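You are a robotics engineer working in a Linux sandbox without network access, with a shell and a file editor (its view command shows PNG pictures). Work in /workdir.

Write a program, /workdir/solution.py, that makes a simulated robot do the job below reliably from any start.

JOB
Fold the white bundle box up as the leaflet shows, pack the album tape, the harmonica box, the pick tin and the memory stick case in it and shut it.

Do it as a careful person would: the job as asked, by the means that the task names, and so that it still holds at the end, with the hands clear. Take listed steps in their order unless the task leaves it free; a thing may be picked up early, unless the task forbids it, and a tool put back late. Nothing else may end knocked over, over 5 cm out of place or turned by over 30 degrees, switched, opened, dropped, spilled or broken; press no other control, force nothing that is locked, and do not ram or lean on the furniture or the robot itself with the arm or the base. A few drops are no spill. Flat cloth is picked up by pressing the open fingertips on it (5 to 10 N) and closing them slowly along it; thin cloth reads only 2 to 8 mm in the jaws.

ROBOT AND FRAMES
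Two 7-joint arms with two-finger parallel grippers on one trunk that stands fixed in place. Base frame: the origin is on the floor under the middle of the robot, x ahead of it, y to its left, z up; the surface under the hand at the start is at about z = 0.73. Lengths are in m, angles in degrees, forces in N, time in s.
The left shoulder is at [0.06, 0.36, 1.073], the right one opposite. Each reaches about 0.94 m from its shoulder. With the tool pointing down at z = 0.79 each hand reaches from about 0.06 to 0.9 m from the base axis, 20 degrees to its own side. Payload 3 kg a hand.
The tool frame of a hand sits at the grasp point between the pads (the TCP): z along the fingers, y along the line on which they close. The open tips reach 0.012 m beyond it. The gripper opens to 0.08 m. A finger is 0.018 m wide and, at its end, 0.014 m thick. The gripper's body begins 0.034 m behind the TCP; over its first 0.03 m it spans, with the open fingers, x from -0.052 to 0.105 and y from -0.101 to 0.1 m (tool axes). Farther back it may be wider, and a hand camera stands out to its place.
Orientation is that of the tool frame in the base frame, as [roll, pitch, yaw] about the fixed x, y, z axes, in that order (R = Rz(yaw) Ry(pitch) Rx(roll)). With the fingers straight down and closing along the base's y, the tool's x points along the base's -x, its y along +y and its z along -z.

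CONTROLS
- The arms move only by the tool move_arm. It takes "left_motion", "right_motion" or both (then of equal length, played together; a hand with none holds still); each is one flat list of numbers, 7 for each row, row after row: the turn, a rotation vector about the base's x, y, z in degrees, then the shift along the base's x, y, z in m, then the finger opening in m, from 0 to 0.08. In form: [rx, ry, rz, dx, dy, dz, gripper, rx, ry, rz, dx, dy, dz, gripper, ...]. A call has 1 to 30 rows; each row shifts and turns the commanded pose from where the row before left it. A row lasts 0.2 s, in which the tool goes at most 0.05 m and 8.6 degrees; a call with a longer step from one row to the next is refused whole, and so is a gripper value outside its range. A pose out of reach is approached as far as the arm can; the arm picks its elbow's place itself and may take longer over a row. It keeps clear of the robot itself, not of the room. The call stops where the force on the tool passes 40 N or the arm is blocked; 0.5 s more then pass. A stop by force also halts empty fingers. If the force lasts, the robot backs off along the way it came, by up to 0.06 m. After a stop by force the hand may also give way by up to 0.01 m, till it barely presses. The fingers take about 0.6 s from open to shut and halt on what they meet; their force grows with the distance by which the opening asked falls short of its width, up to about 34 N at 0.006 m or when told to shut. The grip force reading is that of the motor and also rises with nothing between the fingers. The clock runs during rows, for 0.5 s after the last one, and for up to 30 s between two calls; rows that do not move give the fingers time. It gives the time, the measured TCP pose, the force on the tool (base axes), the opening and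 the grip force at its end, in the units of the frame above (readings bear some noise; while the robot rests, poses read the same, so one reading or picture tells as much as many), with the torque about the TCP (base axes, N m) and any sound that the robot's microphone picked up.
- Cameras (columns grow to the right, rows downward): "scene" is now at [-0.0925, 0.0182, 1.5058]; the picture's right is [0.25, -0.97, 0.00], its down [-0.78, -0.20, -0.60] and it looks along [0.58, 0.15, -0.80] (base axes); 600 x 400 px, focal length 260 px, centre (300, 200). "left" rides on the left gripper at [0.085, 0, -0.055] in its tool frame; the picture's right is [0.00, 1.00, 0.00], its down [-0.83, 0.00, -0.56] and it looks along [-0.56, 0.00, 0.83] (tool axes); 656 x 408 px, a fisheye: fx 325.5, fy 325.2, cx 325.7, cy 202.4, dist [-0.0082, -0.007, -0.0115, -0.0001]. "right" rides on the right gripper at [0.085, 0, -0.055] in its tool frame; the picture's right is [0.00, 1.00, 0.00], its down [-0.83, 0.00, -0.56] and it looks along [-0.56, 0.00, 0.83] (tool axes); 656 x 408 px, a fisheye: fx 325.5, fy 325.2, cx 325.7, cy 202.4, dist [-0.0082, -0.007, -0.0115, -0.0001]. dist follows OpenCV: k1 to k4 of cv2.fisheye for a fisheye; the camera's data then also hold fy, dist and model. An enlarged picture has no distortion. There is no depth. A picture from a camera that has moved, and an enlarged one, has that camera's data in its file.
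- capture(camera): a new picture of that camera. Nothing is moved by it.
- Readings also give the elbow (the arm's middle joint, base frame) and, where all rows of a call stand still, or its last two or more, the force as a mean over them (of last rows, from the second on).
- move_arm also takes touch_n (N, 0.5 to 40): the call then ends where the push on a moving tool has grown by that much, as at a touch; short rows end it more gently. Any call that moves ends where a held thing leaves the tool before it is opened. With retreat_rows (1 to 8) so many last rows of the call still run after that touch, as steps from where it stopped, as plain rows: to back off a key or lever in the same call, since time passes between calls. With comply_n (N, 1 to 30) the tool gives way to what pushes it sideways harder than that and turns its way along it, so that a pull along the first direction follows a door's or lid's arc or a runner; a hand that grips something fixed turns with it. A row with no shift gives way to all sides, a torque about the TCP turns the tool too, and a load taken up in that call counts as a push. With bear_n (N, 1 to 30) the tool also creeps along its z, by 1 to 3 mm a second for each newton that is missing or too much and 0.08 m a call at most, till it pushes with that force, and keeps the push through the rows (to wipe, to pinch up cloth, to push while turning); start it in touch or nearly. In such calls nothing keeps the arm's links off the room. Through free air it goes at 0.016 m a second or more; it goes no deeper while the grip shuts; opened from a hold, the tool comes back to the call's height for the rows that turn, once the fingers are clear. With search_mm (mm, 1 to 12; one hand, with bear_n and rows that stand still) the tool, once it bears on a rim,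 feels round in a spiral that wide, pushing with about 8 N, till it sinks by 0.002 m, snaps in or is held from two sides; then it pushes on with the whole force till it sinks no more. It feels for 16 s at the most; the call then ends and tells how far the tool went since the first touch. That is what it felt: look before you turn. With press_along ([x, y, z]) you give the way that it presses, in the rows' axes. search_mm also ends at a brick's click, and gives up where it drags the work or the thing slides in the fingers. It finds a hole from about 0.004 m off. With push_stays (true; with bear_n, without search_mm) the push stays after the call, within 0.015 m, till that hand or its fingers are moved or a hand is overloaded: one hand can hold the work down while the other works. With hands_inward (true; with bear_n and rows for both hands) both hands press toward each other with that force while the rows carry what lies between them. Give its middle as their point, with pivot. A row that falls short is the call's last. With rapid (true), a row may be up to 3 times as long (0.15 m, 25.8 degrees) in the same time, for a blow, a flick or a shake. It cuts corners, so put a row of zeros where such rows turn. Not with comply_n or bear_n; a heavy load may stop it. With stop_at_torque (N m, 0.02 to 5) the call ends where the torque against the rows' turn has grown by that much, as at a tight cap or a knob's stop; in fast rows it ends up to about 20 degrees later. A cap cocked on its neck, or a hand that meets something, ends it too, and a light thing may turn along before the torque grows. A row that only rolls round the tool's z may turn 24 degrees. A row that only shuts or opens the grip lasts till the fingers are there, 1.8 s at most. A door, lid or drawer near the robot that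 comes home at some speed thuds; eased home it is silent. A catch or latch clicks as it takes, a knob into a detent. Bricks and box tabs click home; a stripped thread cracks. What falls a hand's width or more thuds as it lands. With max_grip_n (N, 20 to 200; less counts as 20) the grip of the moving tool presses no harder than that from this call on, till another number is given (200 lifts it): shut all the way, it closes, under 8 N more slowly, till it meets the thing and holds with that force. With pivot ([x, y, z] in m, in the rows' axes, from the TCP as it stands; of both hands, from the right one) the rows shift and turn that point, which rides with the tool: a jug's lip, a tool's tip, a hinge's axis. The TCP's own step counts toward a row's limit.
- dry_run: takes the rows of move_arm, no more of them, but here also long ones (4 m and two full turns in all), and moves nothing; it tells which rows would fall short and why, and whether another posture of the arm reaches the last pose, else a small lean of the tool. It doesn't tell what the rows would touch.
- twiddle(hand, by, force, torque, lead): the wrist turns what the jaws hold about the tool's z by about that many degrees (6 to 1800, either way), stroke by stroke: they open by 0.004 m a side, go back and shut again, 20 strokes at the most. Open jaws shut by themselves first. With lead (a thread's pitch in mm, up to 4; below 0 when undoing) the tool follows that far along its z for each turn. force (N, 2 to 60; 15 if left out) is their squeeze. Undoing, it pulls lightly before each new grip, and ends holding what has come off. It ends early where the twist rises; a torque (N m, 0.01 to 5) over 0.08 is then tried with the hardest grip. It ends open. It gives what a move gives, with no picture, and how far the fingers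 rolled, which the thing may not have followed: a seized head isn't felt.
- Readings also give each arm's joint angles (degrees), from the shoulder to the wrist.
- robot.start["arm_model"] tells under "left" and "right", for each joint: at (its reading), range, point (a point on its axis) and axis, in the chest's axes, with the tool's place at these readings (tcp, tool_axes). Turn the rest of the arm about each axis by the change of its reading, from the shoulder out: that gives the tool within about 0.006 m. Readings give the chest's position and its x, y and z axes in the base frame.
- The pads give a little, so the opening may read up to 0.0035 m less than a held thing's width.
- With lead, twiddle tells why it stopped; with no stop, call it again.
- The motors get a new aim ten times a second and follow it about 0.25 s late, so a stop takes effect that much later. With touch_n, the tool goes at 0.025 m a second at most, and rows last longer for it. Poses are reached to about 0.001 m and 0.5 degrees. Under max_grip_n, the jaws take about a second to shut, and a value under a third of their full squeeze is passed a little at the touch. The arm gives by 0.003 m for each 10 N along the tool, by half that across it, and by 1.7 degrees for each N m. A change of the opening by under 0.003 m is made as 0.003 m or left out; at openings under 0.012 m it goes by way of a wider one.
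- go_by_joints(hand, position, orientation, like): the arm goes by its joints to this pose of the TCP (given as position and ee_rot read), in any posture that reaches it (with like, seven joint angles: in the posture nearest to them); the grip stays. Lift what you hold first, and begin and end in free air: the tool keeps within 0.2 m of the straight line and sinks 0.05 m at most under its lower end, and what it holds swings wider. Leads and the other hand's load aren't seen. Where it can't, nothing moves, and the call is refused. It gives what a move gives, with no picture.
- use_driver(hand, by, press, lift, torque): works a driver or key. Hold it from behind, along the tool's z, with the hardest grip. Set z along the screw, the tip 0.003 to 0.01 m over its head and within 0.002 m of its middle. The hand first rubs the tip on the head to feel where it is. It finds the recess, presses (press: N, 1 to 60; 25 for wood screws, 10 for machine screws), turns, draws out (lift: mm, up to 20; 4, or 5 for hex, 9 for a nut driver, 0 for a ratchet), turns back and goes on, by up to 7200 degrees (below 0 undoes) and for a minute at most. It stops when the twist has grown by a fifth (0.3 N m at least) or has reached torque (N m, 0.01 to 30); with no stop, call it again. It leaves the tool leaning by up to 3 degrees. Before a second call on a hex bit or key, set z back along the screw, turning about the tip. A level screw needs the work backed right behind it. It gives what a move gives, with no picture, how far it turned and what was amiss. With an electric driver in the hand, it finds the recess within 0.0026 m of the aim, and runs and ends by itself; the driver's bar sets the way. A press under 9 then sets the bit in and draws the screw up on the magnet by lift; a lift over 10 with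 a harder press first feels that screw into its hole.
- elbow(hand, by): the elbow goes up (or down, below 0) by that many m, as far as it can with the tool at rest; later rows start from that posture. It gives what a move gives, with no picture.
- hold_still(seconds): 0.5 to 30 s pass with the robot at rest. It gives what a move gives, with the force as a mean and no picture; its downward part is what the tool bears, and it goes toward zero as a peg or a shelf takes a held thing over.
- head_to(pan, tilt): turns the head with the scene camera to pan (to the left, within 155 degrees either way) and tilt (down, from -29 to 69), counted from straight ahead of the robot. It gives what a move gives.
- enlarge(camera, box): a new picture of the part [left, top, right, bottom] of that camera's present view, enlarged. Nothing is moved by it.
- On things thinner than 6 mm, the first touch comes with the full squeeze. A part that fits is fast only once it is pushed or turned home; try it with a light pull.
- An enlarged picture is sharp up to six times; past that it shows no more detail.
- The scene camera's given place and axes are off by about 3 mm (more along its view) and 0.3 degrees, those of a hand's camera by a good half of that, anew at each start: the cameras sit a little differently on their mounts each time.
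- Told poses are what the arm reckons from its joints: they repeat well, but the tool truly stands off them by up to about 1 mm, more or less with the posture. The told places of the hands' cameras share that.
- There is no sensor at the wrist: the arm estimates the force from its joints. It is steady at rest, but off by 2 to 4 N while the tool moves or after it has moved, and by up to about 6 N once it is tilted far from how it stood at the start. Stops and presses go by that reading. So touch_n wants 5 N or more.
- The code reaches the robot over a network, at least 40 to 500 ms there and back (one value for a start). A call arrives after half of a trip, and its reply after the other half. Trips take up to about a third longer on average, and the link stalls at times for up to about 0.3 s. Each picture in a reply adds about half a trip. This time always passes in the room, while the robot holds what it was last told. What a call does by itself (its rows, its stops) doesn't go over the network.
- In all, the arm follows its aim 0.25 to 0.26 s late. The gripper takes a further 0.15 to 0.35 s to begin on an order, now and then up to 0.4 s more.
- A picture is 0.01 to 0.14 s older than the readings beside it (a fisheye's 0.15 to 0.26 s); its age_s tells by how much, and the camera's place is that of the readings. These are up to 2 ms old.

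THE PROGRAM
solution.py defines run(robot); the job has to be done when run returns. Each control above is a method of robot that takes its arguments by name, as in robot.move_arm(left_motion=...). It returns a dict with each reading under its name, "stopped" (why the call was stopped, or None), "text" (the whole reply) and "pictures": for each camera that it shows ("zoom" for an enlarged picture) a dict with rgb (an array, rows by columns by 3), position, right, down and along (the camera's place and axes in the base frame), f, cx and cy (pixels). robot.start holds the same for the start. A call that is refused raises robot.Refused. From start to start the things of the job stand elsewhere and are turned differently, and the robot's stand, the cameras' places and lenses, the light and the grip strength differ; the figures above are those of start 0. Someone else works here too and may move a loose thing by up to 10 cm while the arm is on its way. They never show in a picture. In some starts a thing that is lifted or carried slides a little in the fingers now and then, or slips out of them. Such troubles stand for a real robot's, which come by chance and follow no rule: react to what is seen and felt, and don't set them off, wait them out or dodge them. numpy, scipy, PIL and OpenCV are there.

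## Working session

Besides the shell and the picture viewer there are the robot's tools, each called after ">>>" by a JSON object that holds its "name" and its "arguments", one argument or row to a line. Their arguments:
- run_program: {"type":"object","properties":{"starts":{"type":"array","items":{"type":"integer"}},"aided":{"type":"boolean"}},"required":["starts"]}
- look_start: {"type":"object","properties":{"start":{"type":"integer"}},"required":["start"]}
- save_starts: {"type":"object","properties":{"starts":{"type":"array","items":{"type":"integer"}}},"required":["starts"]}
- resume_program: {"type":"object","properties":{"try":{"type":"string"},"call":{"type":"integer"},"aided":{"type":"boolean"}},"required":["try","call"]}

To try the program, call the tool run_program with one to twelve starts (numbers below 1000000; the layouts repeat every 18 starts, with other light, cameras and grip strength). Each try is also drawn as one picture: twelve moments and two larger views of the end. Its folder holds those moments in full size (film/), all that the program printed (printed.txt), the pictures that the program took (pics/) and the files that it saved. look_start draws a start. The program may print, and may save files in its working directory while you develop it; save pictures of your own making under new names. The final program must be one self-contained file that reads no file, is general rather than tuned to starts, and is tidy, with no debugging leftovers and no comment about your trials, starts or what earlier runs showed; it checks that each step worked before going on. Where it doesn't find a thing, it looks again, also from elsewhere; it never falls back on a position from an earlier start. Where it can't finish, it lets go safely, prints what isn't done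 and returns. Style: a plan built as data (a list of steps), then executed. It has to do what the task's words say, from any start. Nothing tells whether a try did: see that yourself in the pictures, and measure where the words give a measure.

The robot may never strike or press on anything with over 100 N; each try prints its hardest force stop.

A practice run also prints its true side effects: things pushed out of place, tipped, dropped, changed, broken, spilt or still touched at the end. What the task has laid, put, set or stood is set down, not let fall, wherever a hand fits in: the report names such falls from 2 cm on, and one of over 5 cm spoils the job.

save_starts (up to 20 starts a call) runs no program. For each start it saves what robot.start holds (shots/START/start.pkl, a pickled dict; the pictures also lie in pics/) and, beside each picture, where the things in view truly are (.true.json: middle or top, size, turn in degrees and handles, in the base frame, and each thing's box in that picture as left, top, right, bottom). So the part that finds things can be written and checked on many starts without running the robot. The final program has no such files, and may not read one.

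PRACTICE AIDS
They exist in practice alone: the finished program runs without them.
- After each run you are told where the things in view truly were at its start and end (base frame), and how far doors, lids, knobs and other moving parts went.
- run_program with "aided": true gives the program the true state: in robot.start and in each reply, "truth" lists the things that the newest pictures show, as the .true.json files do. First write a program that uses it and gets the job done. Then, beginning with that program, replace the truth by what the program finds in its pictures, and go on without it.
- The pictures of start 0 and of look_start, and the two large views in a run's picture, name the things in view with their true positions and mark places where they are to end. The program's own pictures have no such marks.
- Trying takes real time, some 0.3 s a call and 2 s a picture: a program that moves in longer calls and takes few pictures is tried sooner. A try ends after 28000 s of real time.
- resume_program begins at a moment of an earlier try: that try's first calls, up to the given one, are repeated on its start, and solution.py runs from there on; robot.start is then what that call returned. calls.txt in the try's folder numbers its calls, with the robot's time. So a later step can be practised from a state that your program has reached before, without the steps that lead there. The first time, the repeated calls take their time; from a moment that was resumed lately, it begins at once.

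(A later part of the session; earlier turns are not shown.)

```bash
cd /workdir/dev; cat src/f_arms.py src/h_plan.py wrap.py
```

```text
# ---------------------------------------------------------------- the arms

HANDS = ("left", "right")
TIP = 12.5        # from the TCP to the fingertips
FINGER = 13.0     # thickness of a fingertip
RIM = 9.0         # half of its width

Pose = namedtuple("Pose", "point rot opening")
Place = namedtuple("Place", "x y yaw")


def hand_rot(camera, lean_u=0.0, lean_v=0.0):
    """Fingers down, the hand's camera toward that heading, the wrist leaning toward +u and +v."""
    return turn("y", lean_u) * turn("x", -lean_v) * turn("z", camera) * turn("x", 180)


def at(point, rot, opening, x=0.0, y=0.0, depth=0.0):
    """The pose that brings a spot of the fingers (tool x and y, depth behind the tips) to the point."""
    return Pose(np.array(point, float) - rot.apply([x, y, TIP - depth]), rot, opening)


def low(point, rot, opening, x=0.0, y=0.0):
    """Like at(), but the point's height is that of the fingertips' lowest corner."""
    pose = at(point, rot, opening, x, y)
    up = rot.inv().apply([0, 0, 1])
    pose.point[2] = point[2] - TIP * up[2] + RIM * abs(up[0]) + (opening / 2 + FINGER) * abs(up[1])
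    return pose


def to_table(pose, place):
    heading = turn("z", place.yaw)
    return Pose(heading.apply(pose.point) + (place.x, place.y, 0), heading * pose.rot, pose.opening)


def to_box(pose, place):
    back = turn("z", -place.yaw)
    return Pose(back.apply(pose.point - (place.x, place.y, 0)), back * pose.rot, pose.opening)


def difference(start, goal):
    """The turn (a rotation vector) and the shift from one pose to another."""
    return (goal.rot * start.rot.inv()).as_rotvec(degrees=True), goal.point - start.point


def between(start, goal, row, rows):
    """The pose after so many rows. The opening changes in steps that the gripper can follow."""
    spin, shift = difference(start, goal)
    change = goal.opening - start.opening
    steps = np.clip(abs(change) // 4, 1, rows)
    return Pose(start.point + shift * row / rows, Rotation.from_rotvec(spin * row / rows, degrees=True) * start.rot,
                start.opening + change * np.ceil(row * steps / rows) / steps)


def posture(hand, pose, elbow):
    """Joint angles that about reach the pose, with the elbow swung to the left by that angle."""
    sign, upper_arm, forearm = -1 if hand == "left" else 1, 326, 393
    way = pose.point + pose.rot.apply([0, 0, -207]) - (60, -360 * sign, 1073 - TABLE_Z)
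    way[:2] -= 88 * unit(way[:2])
    span = min(np.linalg.norm(way), 700)
    bearing, rise, lift, bend = np.degrees([
        np.arctan2(way[1], way[0]), np.arcsin(unit(way)[2]),
        np.arccos((upper_arm ** 2 + span ** 2 - forearm ** 2) / (2 * upper_arm * span)),
        np.arccos((span ** 2 - upper_arm ** 2 - forearm ** 2) / (2 * upper_arm * forearm))])
    upper = Rotation.from_rotvec(-elbow * unit(way), degrees=True) * turn("ZY", [bearing, 75.4 - rise - lift])
    wrist = (upper * turn("y", bend + 26.7)).inv() * pose.rot
    joints = np.r_[upper.as_euler("ZYZ", degrees=True), bend + 26.7, wrist.as_euler("ZYZ", degrees=True)]
    joints[::2] *= sign
    joints[6] = (joints[6] + 209) % 360 - 209
    return joints.tolist()


class Arms:
    """Moves the hands through poses in the box's frame, which lies at self.place."""

    def __init__(self, robot):
        self.robot, self.reading, self.place = robot, robot.start, Place(0, 0, 0)
        self.told = {hand: self.measured(hand) for hand in HANDS}
        self.aims = dict(self.told)
        self.clicks = 0

    def measured(self, hand):
        return Pose(1000 * np.array(self.reading[f"{hand}_position"]) - (0, 0, TABLE_Z),
                    turn("xyz", self.reading[f"{hand}_ee_rot"]), 1000 * self.reading[f"{hand}_opening"])

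    def pose(self, hand):
        return to_box(self.measured(hand), self.place)

    def aim(self, hand):
        return to_box(self.aims[hand], self.place)

    def force(self, hand):
        return turn("z", -self.place.yaw).apply(self.reading[f"{hand}_force"])

    def note(self, reply):
        self.reading = reply
        self.clicks += " ".join(re.findall(r"heard:.*", reply["text"])).count("click")

    def wait(self, seconds):
        self.note(self.robot.hold_still(seconds=seconds))

    def move(self, left=None, right=None, **manner):
        """Takes each hand to its pose, or through its list of poses, side by side."""
        paths = {hand: [path] if isinstance(path, Pose) else path
                 for hand, path in zip(HANDS, (left, right)) if path is not None}
        self.follow({hand: [to_table(pose, self.place) for pose in path] for hand, path in paths.items()}, **manner)

    def slide(self, hands, goal):
        """Moves the box's frame to the goal, and these hands with it."""
        places = [Place(*place) for place in np.linspace(self.place, goal, 7)[1:]]
        self.follow({hand: [to_table(self.aim(hand), place) for place in places] for hand in hands},
                    step=9, spin=3, hold=1)
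        self.place = goal

    def follow(self, paths, step=35, spin=8, hold=0, carrying=False):
        """Goes at most step mm and spin degrees a row, and then rests for hold rows."""
        rows, last = [], self.told
        for leg in range(max(map(len, paths.values()))):
            goal = {**self.aims, **{hand: path[min(leg, len(path) - 1)] for hand, path in paths.items()}}
            count = 1
            for hand in HANDS:
                angle, way = map(np.linalg.norm, difference(last[hand], goal[hand]))
                grip = abs(goal[hand].opening - last[hand].opening)
                count = max(count, int(np.ceil(max(way / step, angle / spin, grip / 22))))
            rows += [{hand: between(last[hand], goal[hand], row + 1, count) for hand in HANDS}
                     for row in range(count)]
            last = goal
        self.aims = last
        try:
            self.play(rows + [last] * hold, carrying)
        except Trouble:
            self.aims.update({hand: self.told[hand] for hand in paths})
            raise

    def play(self, rows, carrying):
        """Sends the rows. Card that springs from between the fingers halts a call, but is no trouble."""
        halts = 0
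        while rows:
            count = int(np.ceil(len(rows) / np.ceil(len(rows) / 30)))
            motions = {}
            for hand in HANDS:
                path = [self.told[hand]] + [row[hand] for row in rows[:count]]
                numbers = np.array([np.r_[np.concatenate(difference(a, b)), np.clip(b.opening, 0, 80)]
                                    for a, b in zip(path, path[1:])])
                motions[f"{hand}_motion"] = (numbers / (1, 1, 1, 1000, 1000, 1000, 1000)).ravel().tolist()
            self.note(self.robot.move_arm(**motions))
            stop = self.reading["stopped"]
            if not stop:
                self.told, rows = dict(rows[count - 1]), rows[count:]
                self.check_reach()
                continue
            row = min(count, int((re.search(r"row (\d+)", stop) or (0, count))[1])) - 1
            self.told = {hand: self.measured(hand)._replace(opening=rows[row][hand].opening) for hand in HANDS}
            halts += 1
            if "left the tool" not in stop or carrying or halts > 8:
                raise Trouble(stop.split(" (the readings")[0])
            rows = rows[row:]
            rows[:1] = [{hand: between(self.told[hand], rows[0][hand], k, 2) for hand in HANDS} for k in (1, 2)]

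    def check_reach(self):
        for hand in HANDS:
            measured = self.measured(hand)
            if np.linalg.norm(measured.point - self.told[hand].point) > 20:
                self.told[hand] = measured._replace(opening=self.told[hand].opening)
                raise Trouble(f"the {hand} hand fell short of its pose")

    def swing(self, hand, pose, elbow):
        """Goes to a pose in free air by the joints, with the elbow swung to the left by that angle."""
        goal = to_table(pose, self.place)
        try:
            self.note(self.robot.go_by_joints(
                hand=hand, position=((goal.point + (0, 0, TABLE_Z)) / 1000).tolist(),
                orientation=goal.rot.as_euler("xyz", degrees=True).tolist(), like=posture(hand, goal, elbow)))
            self.told[hand] = self.measured(hand)._replace(opening=self.told[hand].opening)
        except self.robot.Refused:
            pass
        self.follow({hand: [goal]})


# ---------------------------------------------------------------- the plan

Step = namedtuple("Step", "what action arguments", defaults=[()])

PLAN = [
    Step("find the blank", Job.find_blank),
    Step("lay the blank square", Job.drag_blank),
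    Step("calibrate the cameras", Job.calibrate),
    Step("start the far side's crease", Job.start_crease, (SIDES, FAR)),
    Step("start the near side's crease", Job.start_crease, (SIDES, NEAR)),
    Step("turn the hands for the sides", Job.turn_hands, (SIDES,)),
    Step("raise the far side", Job.raise_panel, (SIDES, FAR)),
    Step("raise the near side", Job.raise_panel, (SIDES, NEAR)),
    Step("hold the floor down", Job.hold_floor),
    Step("fold the near back ear", Job.fold_ear, (NEAR, BACK)),
    Step("fold the far back ear", Job.fold_ear, (FAR, BACK)),
    Step("hold the sides upright", Job.hold_sides),
    Step("fold the near front ear", Job.fold_ear, (NEAR, FRONT)),
    Step("fold the far front ear", Job.fold_ear, (FAR, FRONT)),
    Step("raise the front wall", Job.raise_front),
    Step("fold the front wall over", Job.fold_front_over),
    Step("lock its tabs", Job.lock_tabs),
    Step("bring the lid within reach", Job.go_to_wings),
    Step("reach the wings", Job.reach_edges, (WINGS,)),
    Step("start the far wing's crease", Job.start_crease, (WINGS, FAR)),
    Step("start the near wing's crease", Job.start_crease, (WINGS, NEAR)),
    Step("turn the hands for the wings", Job.turn_hands, (WINGS,)),
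    Step("raise the far wing", Job.raise_panel, (WINGS, FAR)),
    Step("raise the near wing", Job.raise_panel, (WINGS, NEAR)),
    Step("bring the box to the goods", Job.go_to_packing),
    Step("fold the lid's flap", Job.fold_flap),
    Step("raise the back wall", Job.raise_back),
    Step("pack the album tape", Job.pack, (TAPE,)),
    Step("pack the harmonica box", Job.pack, (HARMONICA,)),
    Step("pack the pick tin", Job.pack, (TIN,)),
    Step("pack the memory stick case", Job.pack, (CASE,)),
    Step("swing the lid over the box", Job.raise_lid),
    Step("tuck the flap in and shut the lid", Job.shut_lid),
]


def run(robot):
    job = Job(robot)
    for step in PLAN:
        step.action(job, *step.arguments)


# ======== development wrapper
import pickle, base64, traceback, io
np.set_printoptions(precision=1, suppress=True, linewidth=220)
TRUE = {'left side':'near side','right side':'far side','left front ear':'near front ear','right front ear':'far front ear','left back ear':'near back ear','right back ear':'far back ear','front wall':'front','wall top':'top','inner wall':'inner','back wall':'back','lid':'lid','left lid wing':'near wing','right lid wing':'far wing','lid flap':'flap'}
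def short(n): return ''.join(w[0] for w in n.split()) if ' ' in n else n
LOGF = io.StringIO()
def log(*a): print(*a, file=LOGF)
class Spy:
    def __init__(s, robot, calls):
        s.robot, s.start, s.Refused, s.calls, s.T, s.fresh, s.t = robot, robot.start, robot.Refused, calls, {}, set(), robot.start.get('t', 0); s.joints = []; s.job = None; s.note(robot.start)
    def note(s, r):
        for t in r.get('truth') or []:
            n = t['name'].replace('white bundle box ', ''); n = TRUE.get(n, n); s.T[n] = t; s.fresh.add(n)
        s.t = r.get('t', s.t)
    def __getattr__(s, name):
        def call(**k):
            try: r = getattr(s.robot, name)(**k)
            except s.Refused as e: log('   REFUSED', name, e); raise
            s.calls += 1; s.note(r)
            if 'left_position' in r and name not in ('capture', 'enlarge'):
                s.joints.append((s.calls, {x: r[x] for x in r if x.startswith(('left_', 'right_'))}))
                if s.job:
                    a = s.job.arms; old = a.reading; a.reading = r
                    extra = ' | '.join(l[:130] for l in r['text'].split('\n') if not l.startswith(('t:', 'left_', 'right_', 'chest', 'head pan', 'left joints allow', 'right joints allow', 'stops so far')))
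                    log(f'   {s.calls} {name[:4]} t{s.t}', *[f'{h[0]} p{a.pose(h).point} f{a.force(h)} g{a.pose(h).opening:.1f}/{r[h+"_finger_force"]:.0f}' for h in HANDS], extra); a.reading = old
            return r
        return call
LOOKS = []
def compare(job, tag, names=()):
    spy = job.robot; b = spy.T.get('white bundle box'); out = ''
    if b:
        e = turn('z', -job.box['yaw']).apply([job.box['x'] - 1000 * b['centre'][0], job.box['y'] - 1000 * b['centre'][1], 0])
        out = f"err {e[0]:.1f} {e[1]:.1f} yaw {job.box['yaw']:.1f}/{b['yaw']:.0f}" + (f" tilt{b['tilt']}" if b['tilt'] else '') + ('' if 'white bundle box' in spy.fresh else '?')
    for n in TRUE.values():
        t = spy.T[n]['now'] if n in spy.T and n in spy.fresh else None
        if n in names: out += f" {short(n)}={job.box.get(n, 0):.0f}~{names[n]:.0f}/{'?' if t is None else round(t)}"
        elif t is not None and abs(t - job.box.get(n, 0)) > 4: out += f" ({short(n)} {job.box.get(n, 0):.0f}/{t:.0f})"
    log('  ', tag, spy.calls, out); return out
look0 = Job.look
def look(job, cameras, creases=(), *a, **k):
    spy = job.robot; spy.fresh = set(); guess = {**job.box, **job.arms.place._asdict(), **dict(creases)}; c0 = spy.calls
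    try: doubt = look0(job, cameras, creases, *a, **k)
    finally: LOOKS.append(dict(step=job.stepno, calls=(c0 + 1, spy.calls), cameras=list(cameras), creases=list(dict(creases)), guess=guess, state=dict(job.box), truth={n: spy.T[n] for n in spy.T}, fresh=set(spy.fresh)))
    job.lastlook = compare(job, 'LOOK', {n: doubt[n] for n in dict(creases)})
    if CHEAT and spy.T:
        b = spy.T['white bundle box']; st = dict(job.box); fixed = []
        if 'white bundle box' in spy.fresh and (np.hypot(st['x'] - 1000 * b['centre'][0], st['y'] - 1000 * b['centre'][1]) > 4 or abs(st['yaw'] - b['yaw']) > 1.5):
            st.update(x=1000 * b['centre'][0] + .7, y=1000 * b['centre'][1] - 1, yaw=b['yaw']); fixed.append('place')
        for n in TRUE.values():
            if n in spy.fresh and abs(spy.T[n]['now'] - st.get(n, 0)) > 5: st[n] = spy.T[n]['now']; fixed += [short(n)] * (n in dict(creases))
        job.adopt(st)
        if fixed: job.lastlook += ' FIXED ' + ','.join(fixed)
    return doubt
CHEAT = True
def cheat_good(job, good, packed=False):
    spy = job.robot; a = job.arms
    def get():
        t = spy.T[good.name]; flat = good is TAPE and abs(t['tilt']) < 20
        return Found(1000 * t['centre'][0], 1000 * t['centre'][1], t['yaw'] + 90 * (good is CASE), 9, *((69, 17) if flat else (good.width, good.height)))
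    if not packed:
        f = get()
        if good is TAPE:
            m = np.mean([spy.T[g.name]['centre'] for g in (TAPE, HARMONICA, TIN, CASE)], 0) * 1000
            px = Picture('scene', spy.start['pictures']['scene'] if 'scene' in spy.start['pictures'] else spy.capture(camera='scene')['pictures']['scene']).pixels(np.array([m[0], m[1], 20]), job.box)
            spy.enlarge(camera='scene', box=[int(px[0] - 90), int(px[1] - 60), int(px[0] + 90), int(px[1] + 60)])
            a.move(right=to_box(Pose(np.array([m[0] - 60, m[1], 200]), hand_rot(180), 60), a.place)); time.sleep(.3); spy.capture(camera='right')
        a.move(right=job.over(good, get(), 150, 60))
    time.sleep(.3); spy.capture(camera='right'); f = get(); t = spy.T[good.name]
    GOODS.append(dict(call=spy.calls, name=good.name, packed=packed, state=dict(job.box), truth=dict(spy.T)))
    job.lastlook = f"{turn('z', -a.place.yaw).apply(np.array(t['centre']) * 1000 - (a.place.x, a.place.y, 730))} yaw {t['yaw'] - a.place.yaw:.0f} tilt {t['tilt']}"; log('   GOOD', job.lastlook)
    return f
GOODS = []
if not hasattr(Job, 'search_good'): Job.find_good = cheat_good
Job.look = look
def run(robot):
    spy = Spy(robot, RESUME[0] if RESUME else 0); job = Job(spy); spy.job = job; states = {}
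    if RESUME:
        st = pickle.loads(base64.b64decode(RESUME[1])); arms = st.pop('arms'); job.__dict__.update(st)
        job.arms.place = Place(*arms['place'])
        for k in ('told', 'aims'): setattr(job.arms, k, {h: Pose(p, Rotation.from_quat(q), g) for h, (p, q, g) in arms[k].items()})
    def snap(k):
        st = {n: v for n, v in job.__dict__.items() if n not in ('robot', 'arms')}; st['stations'] = {n: tuple(v) for n, v in job.stations.items()}
        st['arms'] = dict(place=tuple(job.arms.place), **{n: {h: (p.point, p.rot.as_quat(), p.opening) for h, p in getattr(job.arms, n).items()} for n in ('told', 'aims')})
        states[k] = (spy.calls, pickle.dumps(st))
    job.stations = {n: Place(*v) for n, v in job.stations.items()}
    try:
        for k, step in enumerate(PLAN):
            if k < FIRST: continue
            snap(k)
            if k > LAST: break
            job.stepno, job.lastlook = k, ''; log(f'== {k} {step.what} (call {spy.calls})')
            ok = perform(job, step) if 'perform' in globals() else step.action(job, *step.arguments)
            print(k, round(spy.t), job.lastlook)
            if ok is False: break
    except Exception as e:
        print('FAILED in', k, step.what, repr(e)); log(traceback.format_exc())
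        spy.fresh = set()
        for c in CAMERAS: spy.capture(camera=c)
        print(compare(job, 'END'))
    finally:
        open('log.txt', 'w').write(LOGF.getvalue()); pickle.dump(dict(states=states, looks=LOOKS, joints=spy.joints, goods=GOODS), open('dev.pkl', 'wb'))
```

```bash
cd /workdir/dev; sed -n 1,250p src/g_job.py
```

```text
# ---------------------------------------------------------------- the job

HAND_AT = {FAR: "left", NEAR: "right"}
BACK, FRONT = 1, -1
OVER_BACK, OVER_FRONT = hand_rot(90, 0, 12), hand_rot(270, 0, -12)

Pair = namedtuple("Pair", "name hinge width bite_v squeeze twist sweep_v stagger spread stop elbow bend rest")
SIDES = Pair("side", 106.5, 51.0, 50, 20, -20, 0, 28, 76, (103.5, 3), 32, 140, 82)
WINGS = Pair("wing", 102.0, 42.5, 210, 18, -25, 240, 5, 34, (102.5, -1), 20, 168, 92)
# A rising panel's angle, the push on it (N) and the hand's lean, which keeps the floor from lifting.
SWEEP = [(28, 14, 2), (40, 11, -4), (55, 9, -8), (70, 7, -10), (90, 6, -9), (110, 6, 0),
         (125, 6, 7), (140, 6, 10), (155, 8, 13), (168, 10, 13)]


def require(condition, complaint):
    if not condition:
        raise Unfinished(complaint)


def stations(table):
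    """Where the box is to lie for each part of the work."""
    wings_x = min(table.leaflet - 160, table.edge + 254)
    wings_yaw = np.interp(wings_x, (475, 520, 590), (22, 34, 40))
    return {"fold": Place(min(table.leaflet - 230, table.edge + 185), table.board + 240, 0),
            "wings": Place(wings_x, table.board + 121 + wings_yaw, wings_yaw),
            "pack": Place(np.clip(510, table.edge + 125, table.leaflet - 135), table.board + 125, 5)}


def pad(side, u, v, z, lean, opening, twist=0):
    """The pad of the outer finger, facing the box's middle from that side."""
    rot = hand_rot(180 - 90 * side + twist, side * lean)
    return low((side * u, v, z), rot, opening, RIM * np.sign(twist), opening / 2)


def flank(pair, side, u, z, lean=4):
    """Both fingers' narrow faces, facing the box's middle from that side."""
    return low((side * u, pair.sweep_v + side * pair.stagger, z), hand_rot(180, side * lean), pair.spread, side * RIM)


def on_panel(pair, angle, push):
    """Where a flank has to aim to bear on a rising panel with that push (N)."""
    if angle <= 95:
        return (pair.hinge + pair.width * cos(angle) + 1.5 * sin(angle) - push / 2.1,
                max(1, pair.width * sin(angle) - 1.5 * cos(angle) - 7.5))
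    radius = pair.width - np.interp(angle, (140, 168), (8.5, 19))
    return (pair.hinge + radius * cos(angle) + (1.5 - push / 2.3) * sin(angle),
            1.5 + radius * sin(angle) - (1.5 - push / 2.8) * cos(angle))


def at_ear(side, end, angle, rise=0, gap=0):
    """The outer finger behind an ear that is turned in by that angle.

    At the ear nearest to the left shoulder the hand leans away from it, for the elbow's sake.
    """
    outward, opening, past = (np.interp(angle, *ends) for ends in (
        ((60, 120), (5, -5)), ((60, 120), (36, 14)), ((70, 110), (0, FINGER))))
    u = 108 - 44 * sin(angle) + (1.5 + gap) * cos(angle) - past
    v = 83.3 + 44 * cos(angle) + (1.5 + gap) * sin(angle)
    if (side, end) == (NEAR, BACK):
        outward, opening, rise = -15, 80, rise + 15
    rot = hand_rot(180 - 90 * end, side * outward, end * 12)
    return at((side * u, end * v, 19 + rise), rot, opening, -RIM, side * end * opening / 2)


def palm(u, z, roll, opening=10):
    """The underside of the left gripper's body, laid across the box's back end."""
    return at((u, 89, z), hand_rot(90, roll, 12), opening, depth=46.5)


def trailing(v, z, opening, lean, u=0):
    """The pad of the right hand's finger that faces the lid."""
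    return at((u, v, z), hand_rot(180, 0, -lean), opening, y=-opening / 2)


def leading(v, z, opening, lean, thickness=0.0):
    """The pad (or, with its thickness, the back) of the right hand's finger nearest to the lid."""
    return at((0, v, z), hand_rot(180, 0, -lean), opening, y=opening / 2 + thickness)


def side_grip(z, opening, tilt=0, v=-25, lean=12):
    """The right hand's fingers on both faces of the near side, tilting the box about its front edge."""
    front, raised = np.array([0, -88, 0]), turn("x", tilt)
    return Pose(front + raised.apply((-106.5, v, z) - front), raised * hand_rot(270, 0, -lean), opening)


def flap_pad(v, z, lean, opening, depth=16, u=10):
    """The pad of the left hand's finger that is farthest from the front wall."""
    return at((u, v, z), hand_rot(180, 0, lean), opening, y=opening / 2, depth=depth)


def lifter(v, z, lean=33, opening=0, depth=22, u=10):
    """The back of the left hand's finger that is nearest to the front wall."""
    return at((u, v, z), hand_rot(180, 0, lean), opening, y=-opening / 2 - FINGER - 0.17 * depth, depth=depth)


def lid_end(angle, radius=215):
    """The lid's end, when it swings with the back wall about the floor's edge."""
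    return 86.5 + radius * cos(angle), 1.5 + radius * sin(angle)


def straddle(lean, v=92, z=40):
    """The open left hand astride the box's back edge: one pad behind the back wall, one on the lid."""
    return flap_pad(v, z, lean, 80, 0, 0)


def tucker(v, z):
    """The right fingers' narrow faces, facing the lid."""
    return at((0, v, z), hand_rot(270, 0, -23), 60, -RIM)


class Job:
    def __init__(self, robot):
        self.robot, self.arms = robot, Arms(robot)
        self.box, self.stations = {}, {}

    # -------- looking

    def picture(self, camera):
        return Picture(camera, self.robot.capture(camera=camera)["pictures"][camera])

    def adopt(self, state):
        self.box = state
        self.arms.place = Place(state["x"], state["y"], state["yaw"])

    def look(self, cameras, creases=()):
        """Measures the box's place and these creases, starting from the angles given for them."""
        time.sleep(0.3)
        guess = {**self.box, **self.arms.place._asdict(), **dict(creases)}
        spreads = {"x": 10, "y": 10, "yaw": 3, **{name: 15 for name in dict(creases)}}
        state, doubt = fit_box([self.picture(camera) for camera in cameras], guess, spreads)
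        self.adopt(state)
        return doubt

    def find_blank(self):
        pictures = [Picture(camera, data) for camera, data in self.robot.start["pictures"].items()]
        scene = next(picture for picture in pictures if picture.camera == "scene")
        score, guess = search_box(scene, {"x": 520, "y": 150, "yaw": 0}, 200, np.arange(-60, 61, 4))
        require(score > 0.3, "the blank is not seen")
        self.adopt(fit_box(pictures, guess, {"x": 10, "y": 10, "yaw": 4, **mount_spreads(CAMERAS)}, 20)[0])
        self.stations = stations(survey_table(scene, self.box))

    def calibrate(self):
        """Finds how the cameras sit on their mounts, from two views of the blank with each hand."""
        pictures = [self.picture(camera) for camera in CAMERAS]
        self.reach_edges(SIDES)
        pictures += [self.picture(camera) for camera in HANDS]
        self.adopt(fit_box(pictures, self.box, {"x": 10, "y": 10, "yaw": 3, **mount_spreads(CAMERAS)})[0])

    # -------- moving the box

    def elbow_out(self, most):
        """How far the left elbow swings out to clear the right arm; less where the table ends close by."""
        return self.roomy(17, most * np.interp(self.stations["fold"].y, (115, 250), (0.55, 1)))

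    def roomy(self, tight, wide):
        """A measure that is kept tight where the right hand has to work close to the left shoulder."""
        return np.interp(self.stations["fold"].x, (400, 450), (tight, wide))

    def lies_at(self, station):
        miss = np.subtract(self.arms.place, self.stations[station])
        return np.hypot(miss[0], miss[1]) < 7 and abs(miss[2]) < 2.5

    def drag_blank(self):
        def fingers(z):
            return low((70, 160, z), hand_rot(180, 0, 10), 0), low((-20, -105, z), hand_rot(180), 0)

        for _ in range(5):
            self.arms.move(*fingers(130))
            self.look(CAMERAS)
            if self.lies_at("fold"):
                return
            self.arms.move(*fingers(12))
            self.arms.move(*fingers(-1.5), step=4)
            self.arms.slide(HANDS, self.stations["fold"])
        raise Trouble("the blank does not follow the fingers")

    def take_near_side(self, v=-25, lean=12):
        self.arms.move(right=[side_grip(z, 30, 0, v, lean) for z in (130, 40)])
        self.arms.move(right=side_grip(40, 0, 0, v, lean), hold=3)
        require(self.arms.pose("right").opening < 8, "the near side is not between the fingers")

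    def release_near_side(self):
        pose = self.arms.aim("right")._replace(opening=30)
        self.arms.move(right=[pose, pose, pose._replace(point=pose.point + (0, 0, 90))])

    def slide_box(self, station):
        self.take_near_side()
        self.arms.slide(["right"], self.stations[station])

    # -------- sides and wings

    def start_crease(self, pair, side):
        """Clamps the blank between two pads, one of which lifts its edge till the crease takes a set."""
        arms, edge = self.arms, pair.hinge + pair.width
        opening = 46 if pair is WINGS else 76 if side == FAR else self.roomy(76, 46)
        biter, holder = HAND_AT[side], HAND_AT[-side]

        def pads(u, z, other_u, other_z):
            return {biter: pad(side, u, pair.bite_v, z, 3.5, opening),
                    holder: pad(-side, other_u, pair.bite_v, other_z, 1.5, 80, pair.twist)}

        arms.move(**pads(edge + 13, 30, edge + 13, 30))
        arms.move(**pads(edge + 13, 4, edge + 13, 4), step=10)
        arms.move(**pads(edge + 11, -2, edge + 11, -1), step=3)
        arms.move(**pads(edge - 4, -2, edge - 4, -1), step=3, hold=1)
        u, other_u = (abs(arms.pose(hand).point[0] - pads(0, 0, 0, 0)[hand].point[0]) for hand in (biter, holder))
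        u, shortening = u - 7, 0
        arms.move(**pads(u, -2, other_u - 5, -8), step=2, hold=1)
        for z in pair.width * np.array([0.18, 0.3, 0.41, 0.51]):
            u += shortening - np.clip((pair.squeeze - side * arms.force(biter)[0]) / 1.8, -3, 3)
            shortening = pair.width - np.sqrt(pair.width ** 2 - (z + 1) ** 2)
            u -= shortening
            arms.move(**pads(u, z, other_u - 5, -8), step=2, hold=1)
        arms.move(**pads(edge - 2.5, pair.width / 3, other_u - 5, -8), step=4)
        arms.move(**pads(edge + 13, 12, edge + 13, 8), step=4)
        arms.move(**pads(edge + 13, 40, edge + 13, 40))
        name = f"{SIDE_NAME[side]} {pair.name}"
        self.look(CAMERAS, {name: 9})

    def beside_near_edge(self, pair, v, z, twist=0):
        return pad(NEAR, pair.hinge + pair.width + self.roomy(10, 30), v, z, self.roomy(0, 8), 60, twist)

    def reach_edges(self, pair):
        self.arms.swing("left", pad(FAR, pair.hinge + pair.width + 13, pair.bite_v, 85, 3.5, 76), self.elbow_out(pair.elbow))
        self.arms.swing("right", self.beside_near_edge(pair, pair.bite_v - 90, 85, pair.twist), -5)
        self.arms.move(right=self.beside_near_edge(pair, pair.bite_v, 50, pair.twist))

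    def turn_hands(self, pair):
        """Turns the hands from their pads to their flanks."""
        edge = pair.hinge + pair.width
        self.arms.move([pad(FAR, edge + 12, pair.bite_v, 70, 3.5, 76), flank(pair, FAR, edge + 12, 70)],
                       [self.beside_near_edge(pair, pair.bite_v, 45), flank(pair, NEAR, edge + 8, 45, self.roomy(0, 6))])

    def raise_panel(self, pair, side):
        """One hand sweeps a panel up and far over, while the other backs the box low on the opposite side."""
        arms, edge = self.arms, pair.hinge + pair.width
        name, opposite = (f"{SIDE_NAME[way]} {pair.name}" for way in (side, -side))
        upright = self.box[opposite] > 60
        stop, height, tilt, clear = (*pair.stop, 19, 28) if upright else (edge - 1, 3, 0, 9)

        def flanks(spot, back, z=height):
            return flank(pair, side, *spot), flank(pair, -side, stop + back, z, tilt)

        def go(path, **manner):
            arms.move(**dict(zip((HAND_AT[side], HAND_AT[-side]), map(list, zip(*path)))), **manner)

        start = max(22, self.box[name] + 8)
        go([flanks((edge + 8, 55, 0), clear, 60), flanks((edge + 8, 12, 0), clear, 12)])
```

```bash
cd /workdir/dev; sed -n 250,480p src/g_job.py; cat src/d_table.py src/e_goods.py
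```

```text
        go([flanks((edge + 8, 55, 0), clear, 60), flanks((edge + 8, 12, 0), clear, 12)])
        go([flanks((edge + 6, 3, 0), 9, 3), flanks((*on_panel(pair, start - 8, 8), 2), -4)], step=4)
        go([flanks((*on_panel(pair, angle, push), lean), -push / 2.1)
            for angle, push, lean in SWEEP if start <= angle <= pair.bend], step=4, spin=3)
        arms.wait(5)
        go([*(flanks((*on_panel(pair, angle, 0), 7), 2, 3) for angle in (140, 110)),
            flanks((pair.hinge + 20, pair.width - 8), 9, 4), flanks((edge - 12, pair.width - 8), clear, 8),
            flanks((edge - 12, 70), clear, 60)], step=12)
        self.look(CAMERAS, {name: pair.rest})
        require(self.box[name] > pair.rest - 14, f"the {name} does not stay up")

    # -------- ears and front wall

    def hold_floor(self):
        self.arms.move(flank(SIDES, FAR, 135, 110), low((-120, -120, 100), hand_rot(180), 60))
        self.arms.move(low((80, 140, 120), hand_rot(180), 60))
        self.arms.swing("left", low((40, 130, 120), OVER_BACK, 36), self.elbow_out(22))
        self.arms.swing("right", low((0, -80, 110), OVER_FRONT, 80), -5)
        self.look(CAMERAS)
        self.arms.move(right=[low((0, -50, z), OVER_FRONT, 80) for z in (90, 10)])
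        self.arms.move(right=low((0, -50, -5), OVER_FRONT, 80), step=4)

    def fold_ear(self, side, end):
        hand, top = ("left", 168) if end == BACK else ("right", 164)
        name = f"{SIDE_NAME[side]} {'back' if end == BACK else 'front'} ear"
        self.arms.move(**{hand: [at_ear(side, end, 0, rise, 17) for rise in (60, 0)]})
        self.arms.move(**{hand: [at_ear(side, end, angle) for angle in (*range(0, 141, 20), top)]}, step=9, hold=5)
        self.arms.move(**{hand: [*(at_ear(side, end, angle) for angle in (140, 115, 90)),
                                 at_ear(side, end, 80, 13, 6), at_ear(side, end, 80, 60, 12)]}, step=25)
        self.look([hand, "scene"], {name: 87, f"{SIDE_NAME[side]} side": 66 if end == BACK else 90})

    def hold_sides(self):
        """Lays the left gripper's body on the back ears, which holds both sides upright and the box down."""
        def prop(u, z):
            return low((u, -45, z), OVER_FRONT, 0, y=-FINGER)

        arms = self.arms
        arms.move([palm(20, 110, 5), palm(20, 72, 5)])
        arms.move([palm(20, 67, 5), palm(10, 62, 5), palm(0, 56, 5), palm(-1, 52, 5)], step=4)
        arms.move(right=[low((0, -50, 8), OVER_FRONT, 80), low((0, -45, 85), OVER_FRONT, 60),
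                         prop(-138, 85), prop(-138, 38)])
        arms.move(right=prop(-108, 42), step=7)
        arms.move([palm(-1, 50, 2.5), palm(-1, 43, 0, 30)], [prop(-108, 42), prop(-120, 42)], step=3, spin=1.5)
        arms.move(right=[prop(-125, 90), low((0, -130, 110), OVER_FRONT, 36)])
        self.look(["right", "scene"], {"far side": 90, "near side": 90})

    def raise_front(self):
        arms = self.arms
        arms.move(right=[trailing(-205, 90, 80, 3), trailing(-203, 8, 80, 3)])
        arms.move(right=[trailing(v, z, 80, 3) for v, z in (
            (-200, -0.5), (-188, -0.5), (-186, 12), (-179.5, 24), (-170, 33))], step=3, hold=1)
        arms.move(right=[trailing(-186, 24, 80, 3), trailing(-200, 10, 80, 8), trailing(-200, 2.5, 80, 10)], step=6)
        arms.move(right=[trailing(*spot) for spot in (
            (-190, 3, 80, 12), (-186, 8, 80, 20), (-181, 18, 80, 25), (-172, 32, 80, 28), (-155, 48, 80, 28),
            (-130, 62, 70, 20), (-108, 68, 45, 10))], step=4, spin=4, hold=2)
        arms.move(right=[trailing(-150, 75, 45, 10), trailing(-170, 100, 30, 10), leading(-180, 100, 0, 10, FINGER)])
        self.look(["right", "scene"], {"front": 31, "top": 3, "inner": 14})

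    def fold_front_over(self):
        """Pushes the front wall upright and its inner half down, till the tabs meet the floor."""
        arms = self.arms
        arms.move(right=leading(-180, 55, 0, 15, FINGER))
        arms.move(right=[leading(*spot, FINGER) for spot in (
            (-150, 60, 0, 18), (-122, 68, 0, 20), (-95, 75, 20, 20))], step=8)
        arms.move(right=[leading(*spot, FINGER) for spot in ((-78, 76, 30, 20), (-66, 73, 30, 20), (-55.5, 66, 30, 20))]
                  + [leading(*spot) for spot in (
                      (-56, 55, 38, 15), (-46, 49, 46, 10), (-36, 42, 56, 5), (-39.7, 26.7, 52, 0), (-47.8, 17, 44, -2),
                      (-56, 10.5, 36, -4), (-64, 10, 27, -5))], step=4, spin=5, hold=2)
        require(arms.pose("right").opening < 32, "the inner wall is not down")

    def lock_tabs(self):
        """Squeezes the double wall. Rolling the hand lifts the tabs over the floor, and then into their slots."""
        def squeeze(lean, by=6.0, z=12):
            opening = arms.pose("right").opening
            arms.move(right=trailing(-88.5, z, opening, lean)._replace(opening=opening - by), step=2, spin=2.5, hold=2)

        arms, before = self.arms, self.arms.clicks
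        for lean in (-3, 3, 9, 14, 7, 2, 0) * 7:
            squeeze(lean)
            if lean == 0 or arms.clicks > before:
                squeeze(0, -1.5, 10)
                squeeze(0, -1, -4 if arms.pose("right").opening < 13 else 8)
                if arms.clicks > before:
                    break
        require(arms.clicks > before, "the tabs do not click home")
        arms.move(right=[leading(-76, 12, 14, 0), leading(-68, 12, 30, 0), leading(-68, 90, 30, 0)], step=15)
        arms.move([palm(-1, 58, 0, 30), palm(0, 170, 0, 30)], side_grip(130, 30))
        self.look(CAMERAS, {"front": 90, "top": 85, "inner": 95})

    def go_to_wings(self):
        self.arms.move(low((110, 180, 170), OVER_BACK, 30))
        self.slide_box("wings")
        self.release_near_side()

    # -------- flap and back wall

    def go_to_packing(self):
        self.arms.move(low((130, 260, 160), hand_rot(180), 30), [side_grip(130, 30)])
        self.look(CAMERAS)
        self.slide_box("pack")

    def fold_flap(self):
        def pinch(swing, bend=113, opening=0, back=0):
            v, z = lid_end(swing, 214 - 3 * min(1, swing / 50))
            return flap_pad(v + (43 + back) * cos(bend), z + (43 + back) * sin(bend), 90 - bend, opening)

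        arms = self.arms
        arms.swing("left", flap_pad(340, 110, 20, 80), 0)
        self.look(CAMERAS)
        arms.move([flap_pad(373, 60, 35, 80), flap_pad(373, 22, 35, 80)])
        arms.move(right=side_grip(40, 0, 6), spin=1.5, hold=1)
        arms.move(flap_pad(343, 22, 35, 80), step=10)
        arms.move(right=[side_grip(40, 0), side_grip(36, 0)], step=2, spin=1.5)
        arms.move([flap_pad(300 + 43 * cos(bend), z + 43 * sin(bend), lean, opening) for bend, z, lean, opening in (
            (0, 22, 35, 30), (20, 16, 32, 16), (45, 8, 26, 8), (70, 1, 20, 0), (90, 1, 0, 0), (113, 1, -23, 0))],
            step=5, spin=4, hold=2)
        arms.move([pinch(swing) for swing in (10, 25, 40, 52)], step=14, hold=10)
        arms.move([pinch(35), pinch(24, 100), pinch(24, 100, 20), pinch(24, 95, 40, 35), lifter(345, 120, 25)], step=18)
        self.look(["left", "scene"], {"back": 6, "lid": 9, "flap": 58})

    def lid_swing(self):
        """The angle at which the lid's end stands over the floor's back edge."""
        back, lid = self.box["back"], self.box["back"] + self.box["lid"]
        return np.degrees(np.arctan2(51 * sin(back) + 163 * sin(lid), 51 * cos(back) + 163 * cos(lid)))

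    def raise_back(self):
        arms = self.arms
        v, z = lid_end(max(8, self.lid_swing() - 1))
        arms.move([lifter(v + 38, z), lifter(v + 3, z)])
        arms.move([lifter(*lid_end(swing)) for swing in np.linspace(self.lid_swing() + 7, 102, 7)], step=16, hold=1)
        arms.move([*(lifter(*lid_end(swing)) for swing in (80, 60, 45)), lifter(295, 150), lifter(295, 200, 15)], step=25)
        self.release_near_side()
        self.look(CAMERAS, {"back": 35, "lid": 8})

    # -------- packing

    def find_good(self, good):
        raise NotImplementedError

    def pick(self, good, found):
        """Grips the thing from above and lifts it. Gives the height of the TCP over its underside."""
        arms = self.arms
        grip = TIP + (found.height - 20 if found.height > 40 else found.height / 2 - 1)
        opening = min(80, found.width + 26)
        arms.move(right=[self.over(good, found, z, opening) for z in (grip + 75, grip + 25)])
        arms.move(right=self.over(good, found, grip, opening), step=8)
        arms.move(right=self.over(good, found, grip, found.width - 8), hold=3)
        if abs(arms.pose("right").opening - found.width) > 4:
            raise Trouble(f"the {good.name} is not between the fingers")
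        arms.move(right=self.over(good, found, grip + 62, found.width - 8), step=20, carrying=True)
        return grip

    def over(self, good, found, z, opening):
        """The right hand ready to grip a thing, at that height over its underside."""
        heading = 200 if good is TIN else (found.yaw - 140) % 180 + 140
        return to_box(Pose(np.array([found.x, found.y, found.floor + z]), hand_rot(heading), opening), self.arms.place)

    def set_down(self, good, found, grip):
        def pose(z, opening):
            return Pose(np.array([good.u, good.v, CARD + grip + z]), hand_rot(good.camera), opening)

        arms = self.arms
        arms.move(right=[pose(z, found.width - 8) for z in (68, 10)], step=25, carrying=True)
        arms.move(right=pose(0, found.width - 8), step=4, hold=1, carrying=True)
        arms.move(right=pose(0, found.width + 7), hold=2)
        arms.move(right=pose(90, found.width + 7), step=15)

    def lay_down(self, good, found, grip):
        """Stands the tape aslant in the box, lowers it onto its face with one finger and slides it forward."""
        def slanting(z, lean, opening=found.width - 8):
            return at((good.u, 5, CARD + z), hand_rot(180, 0, -lean), opening, y=-found.width / 2, depth=TIP - grip)

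        def behind(v, z):
            return Pose(np.array([good.u, v, z]), hand_rot(180), 0)

        arms = self.arms
        arms.move(right=[slanting(68, 0), slanting(12, 21)], step=25, carrying=True)
        arms.move(right=slanting(-0.5, 21), step=4, hold=1, carrying=True)
        arms.move(right=slanting(0, 21, 70), hold=1)
        arms.move(right=trailing(-53, 26, 70, 8, good.u), step=4, spin=3)
        arms.move(right=[behind(-10, 90)._replace(opening=70), behind(65, 90), behind(65, 27)])
        arms.move(right=behind(good.v + 45, 25), step=6)
        arms.move(right=[behind(good.v + 50, 30), behind(good.v + 50, 110)])

    def pack(self, good):
        found = self.find_good(good)
        grip = self.pick(good, found)
        (self.lay_down if found.height > 40 else self.set_down)(good, found, grip)
        self.find_good(good, True)

    # -------- shutting

    def raise_lid(self):
        """Swings the back wall upright and the lid forward, till its flap hangs over the front wall."""
        def on_lid(angle, radius, lean=33):
            return lifter(86.5 - radius * sin(angle) + 1.5 * cos(angle), 52.5 + radius * cos(angle) + 1.5 * sin(angle),
                          lean, 80, 0, 0)

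        arms = self.arms
        v, z = lid_end(self.lid_swing() - 11)
        arms.move(lifter(v + 20, z + 110, 20, 80, u=0), side_grip(130, 30, 0, -50, 28))
        self.look(CAMERAS)
        self.take_near_side(-50, 28)
        arms.move(lifter(v + 20, z, 33, 80, u=0), side_grip(36, 0, 0, -50, 28))
        arms.move([lifter(*lid_end(swing), 33, 80, u=0) for swing in np.linspace(self.lid_swing() - 9, 100, 6)],
                  step=16, hold=1)
        arms.move([on_lid(30, 130), on_lid(42, 102)], step=10)
        arms.move(right=side_grip(42, 20, 0, -50, 28), hold=2)
        arms.move(right=[side_grip(80, 20, 0, -80, 28), Pose(np.array([-100, -190, 110]), hand_rot(270, 0, -20), 60),
                         tucker(-170, 80)], step=25)
        arms.move([on_lid(55, 82, 30), straddle(29, 97), straddle(29)], step=6, spin=3, hold=1)
        self.look(["right", "scene"], {"back": 90, "lid": 66, "flap": 58})

    def shut_lid(self):
        """Bends the flap in with the right hand, and presses the lid home with the left."""
        arms = self.arms
        back = arms.aim("left").point[1] - straddle(29, 0).point[1]
        arms.move(right=tucker(-120, 72), step=15)
        arms.move(right=[tucker(*spot) for spot in ((-100, 71), (-89, 65), (-79, 60), (-70, 58))], step=4)
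        arms.move([straddle(24, back), straddle(20, back)], step=3, spin=1.5, hold=1)
        arms.move(right=tucker(-105, 62), step=8)
        arms.move([straddle(10, back), straddle(6.5, back)], step=3, spin=1.5, hold=5)
        arms.move([straddle(10, back + 6, 50), straddle(10, back + 30, 160)], [tucker(-115, 70), tucker(-170, 150)], step=15)
        self.look(CAMERAS, {"back": 90, "lid": 90, "flap": 88})


Table = namedtuple("Table", "edge left leaflet board")


def survey_table(picture, state):
    """Finds the free part of the table round the flat blank.

    Gives the x of the near edge, the y of the left end, the x of the leaflet's foot and the y
    at which the board of goods ends.
    """
    x, y = np.meshgrid(GRID_X, GRID_Y, indexing="ij")
    eye = picture.mount(state)[0]
    blank = np.isfinite(first_hits(placed_panels(state), eye, np.c_[x.ravel(), y.ravel(), 0 * x.ravel()]))
    blank = ndimage.binary_dilation(blank.reshape(x.shape), iterations=2)
    green = ndimage.binary_opening(is_table(top_view(picture, state)), iterations=2)
    labels = ndimage.label(green | blank)[0]
    top = green & (labels == labels[blank][0])
    xs, ys = GRID_X[top.sum(1) > 25], GRID_Y[top.sum(0) > 15]
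    if not len(xs) or not len(ys):
        raise Trouble("the table is not seen")
    taken = ndimage.binary_opening(~green & ~blank & (x > xs[0]) & (y > ys[0]), iterations=3)
    ahead = taken & (x > state["x"] + 100) & (abs(y - state["y"] - 50) < 150)
    leaflet = x[ahead].min(initial=GRID_X[-1])
    beside = taken & (x < leaflet - 20) & (y < state["y"] - 80)
    return Table(xs[0], ys[-1], leaflet, y[beside].max(initial=ys[0]))


# ---------------------------------------------------------------- the goods

Good = namedtuple("Good", "name length width height u v camera")
TAPE = Good("album tape", 109, 17, 69, -37, -18, 180)
HARMONICA = Good("harmonica box", 108, 34, 24, -37, 55, 180)
TIN = Good("pick tin", 50, 50, 18, 50, 46, 205)
CASE = Good("memory stick case", 70, 38, 17, 57, -26, 180)
Found = namedtuple("Found", "x y yaw floor width height")
```

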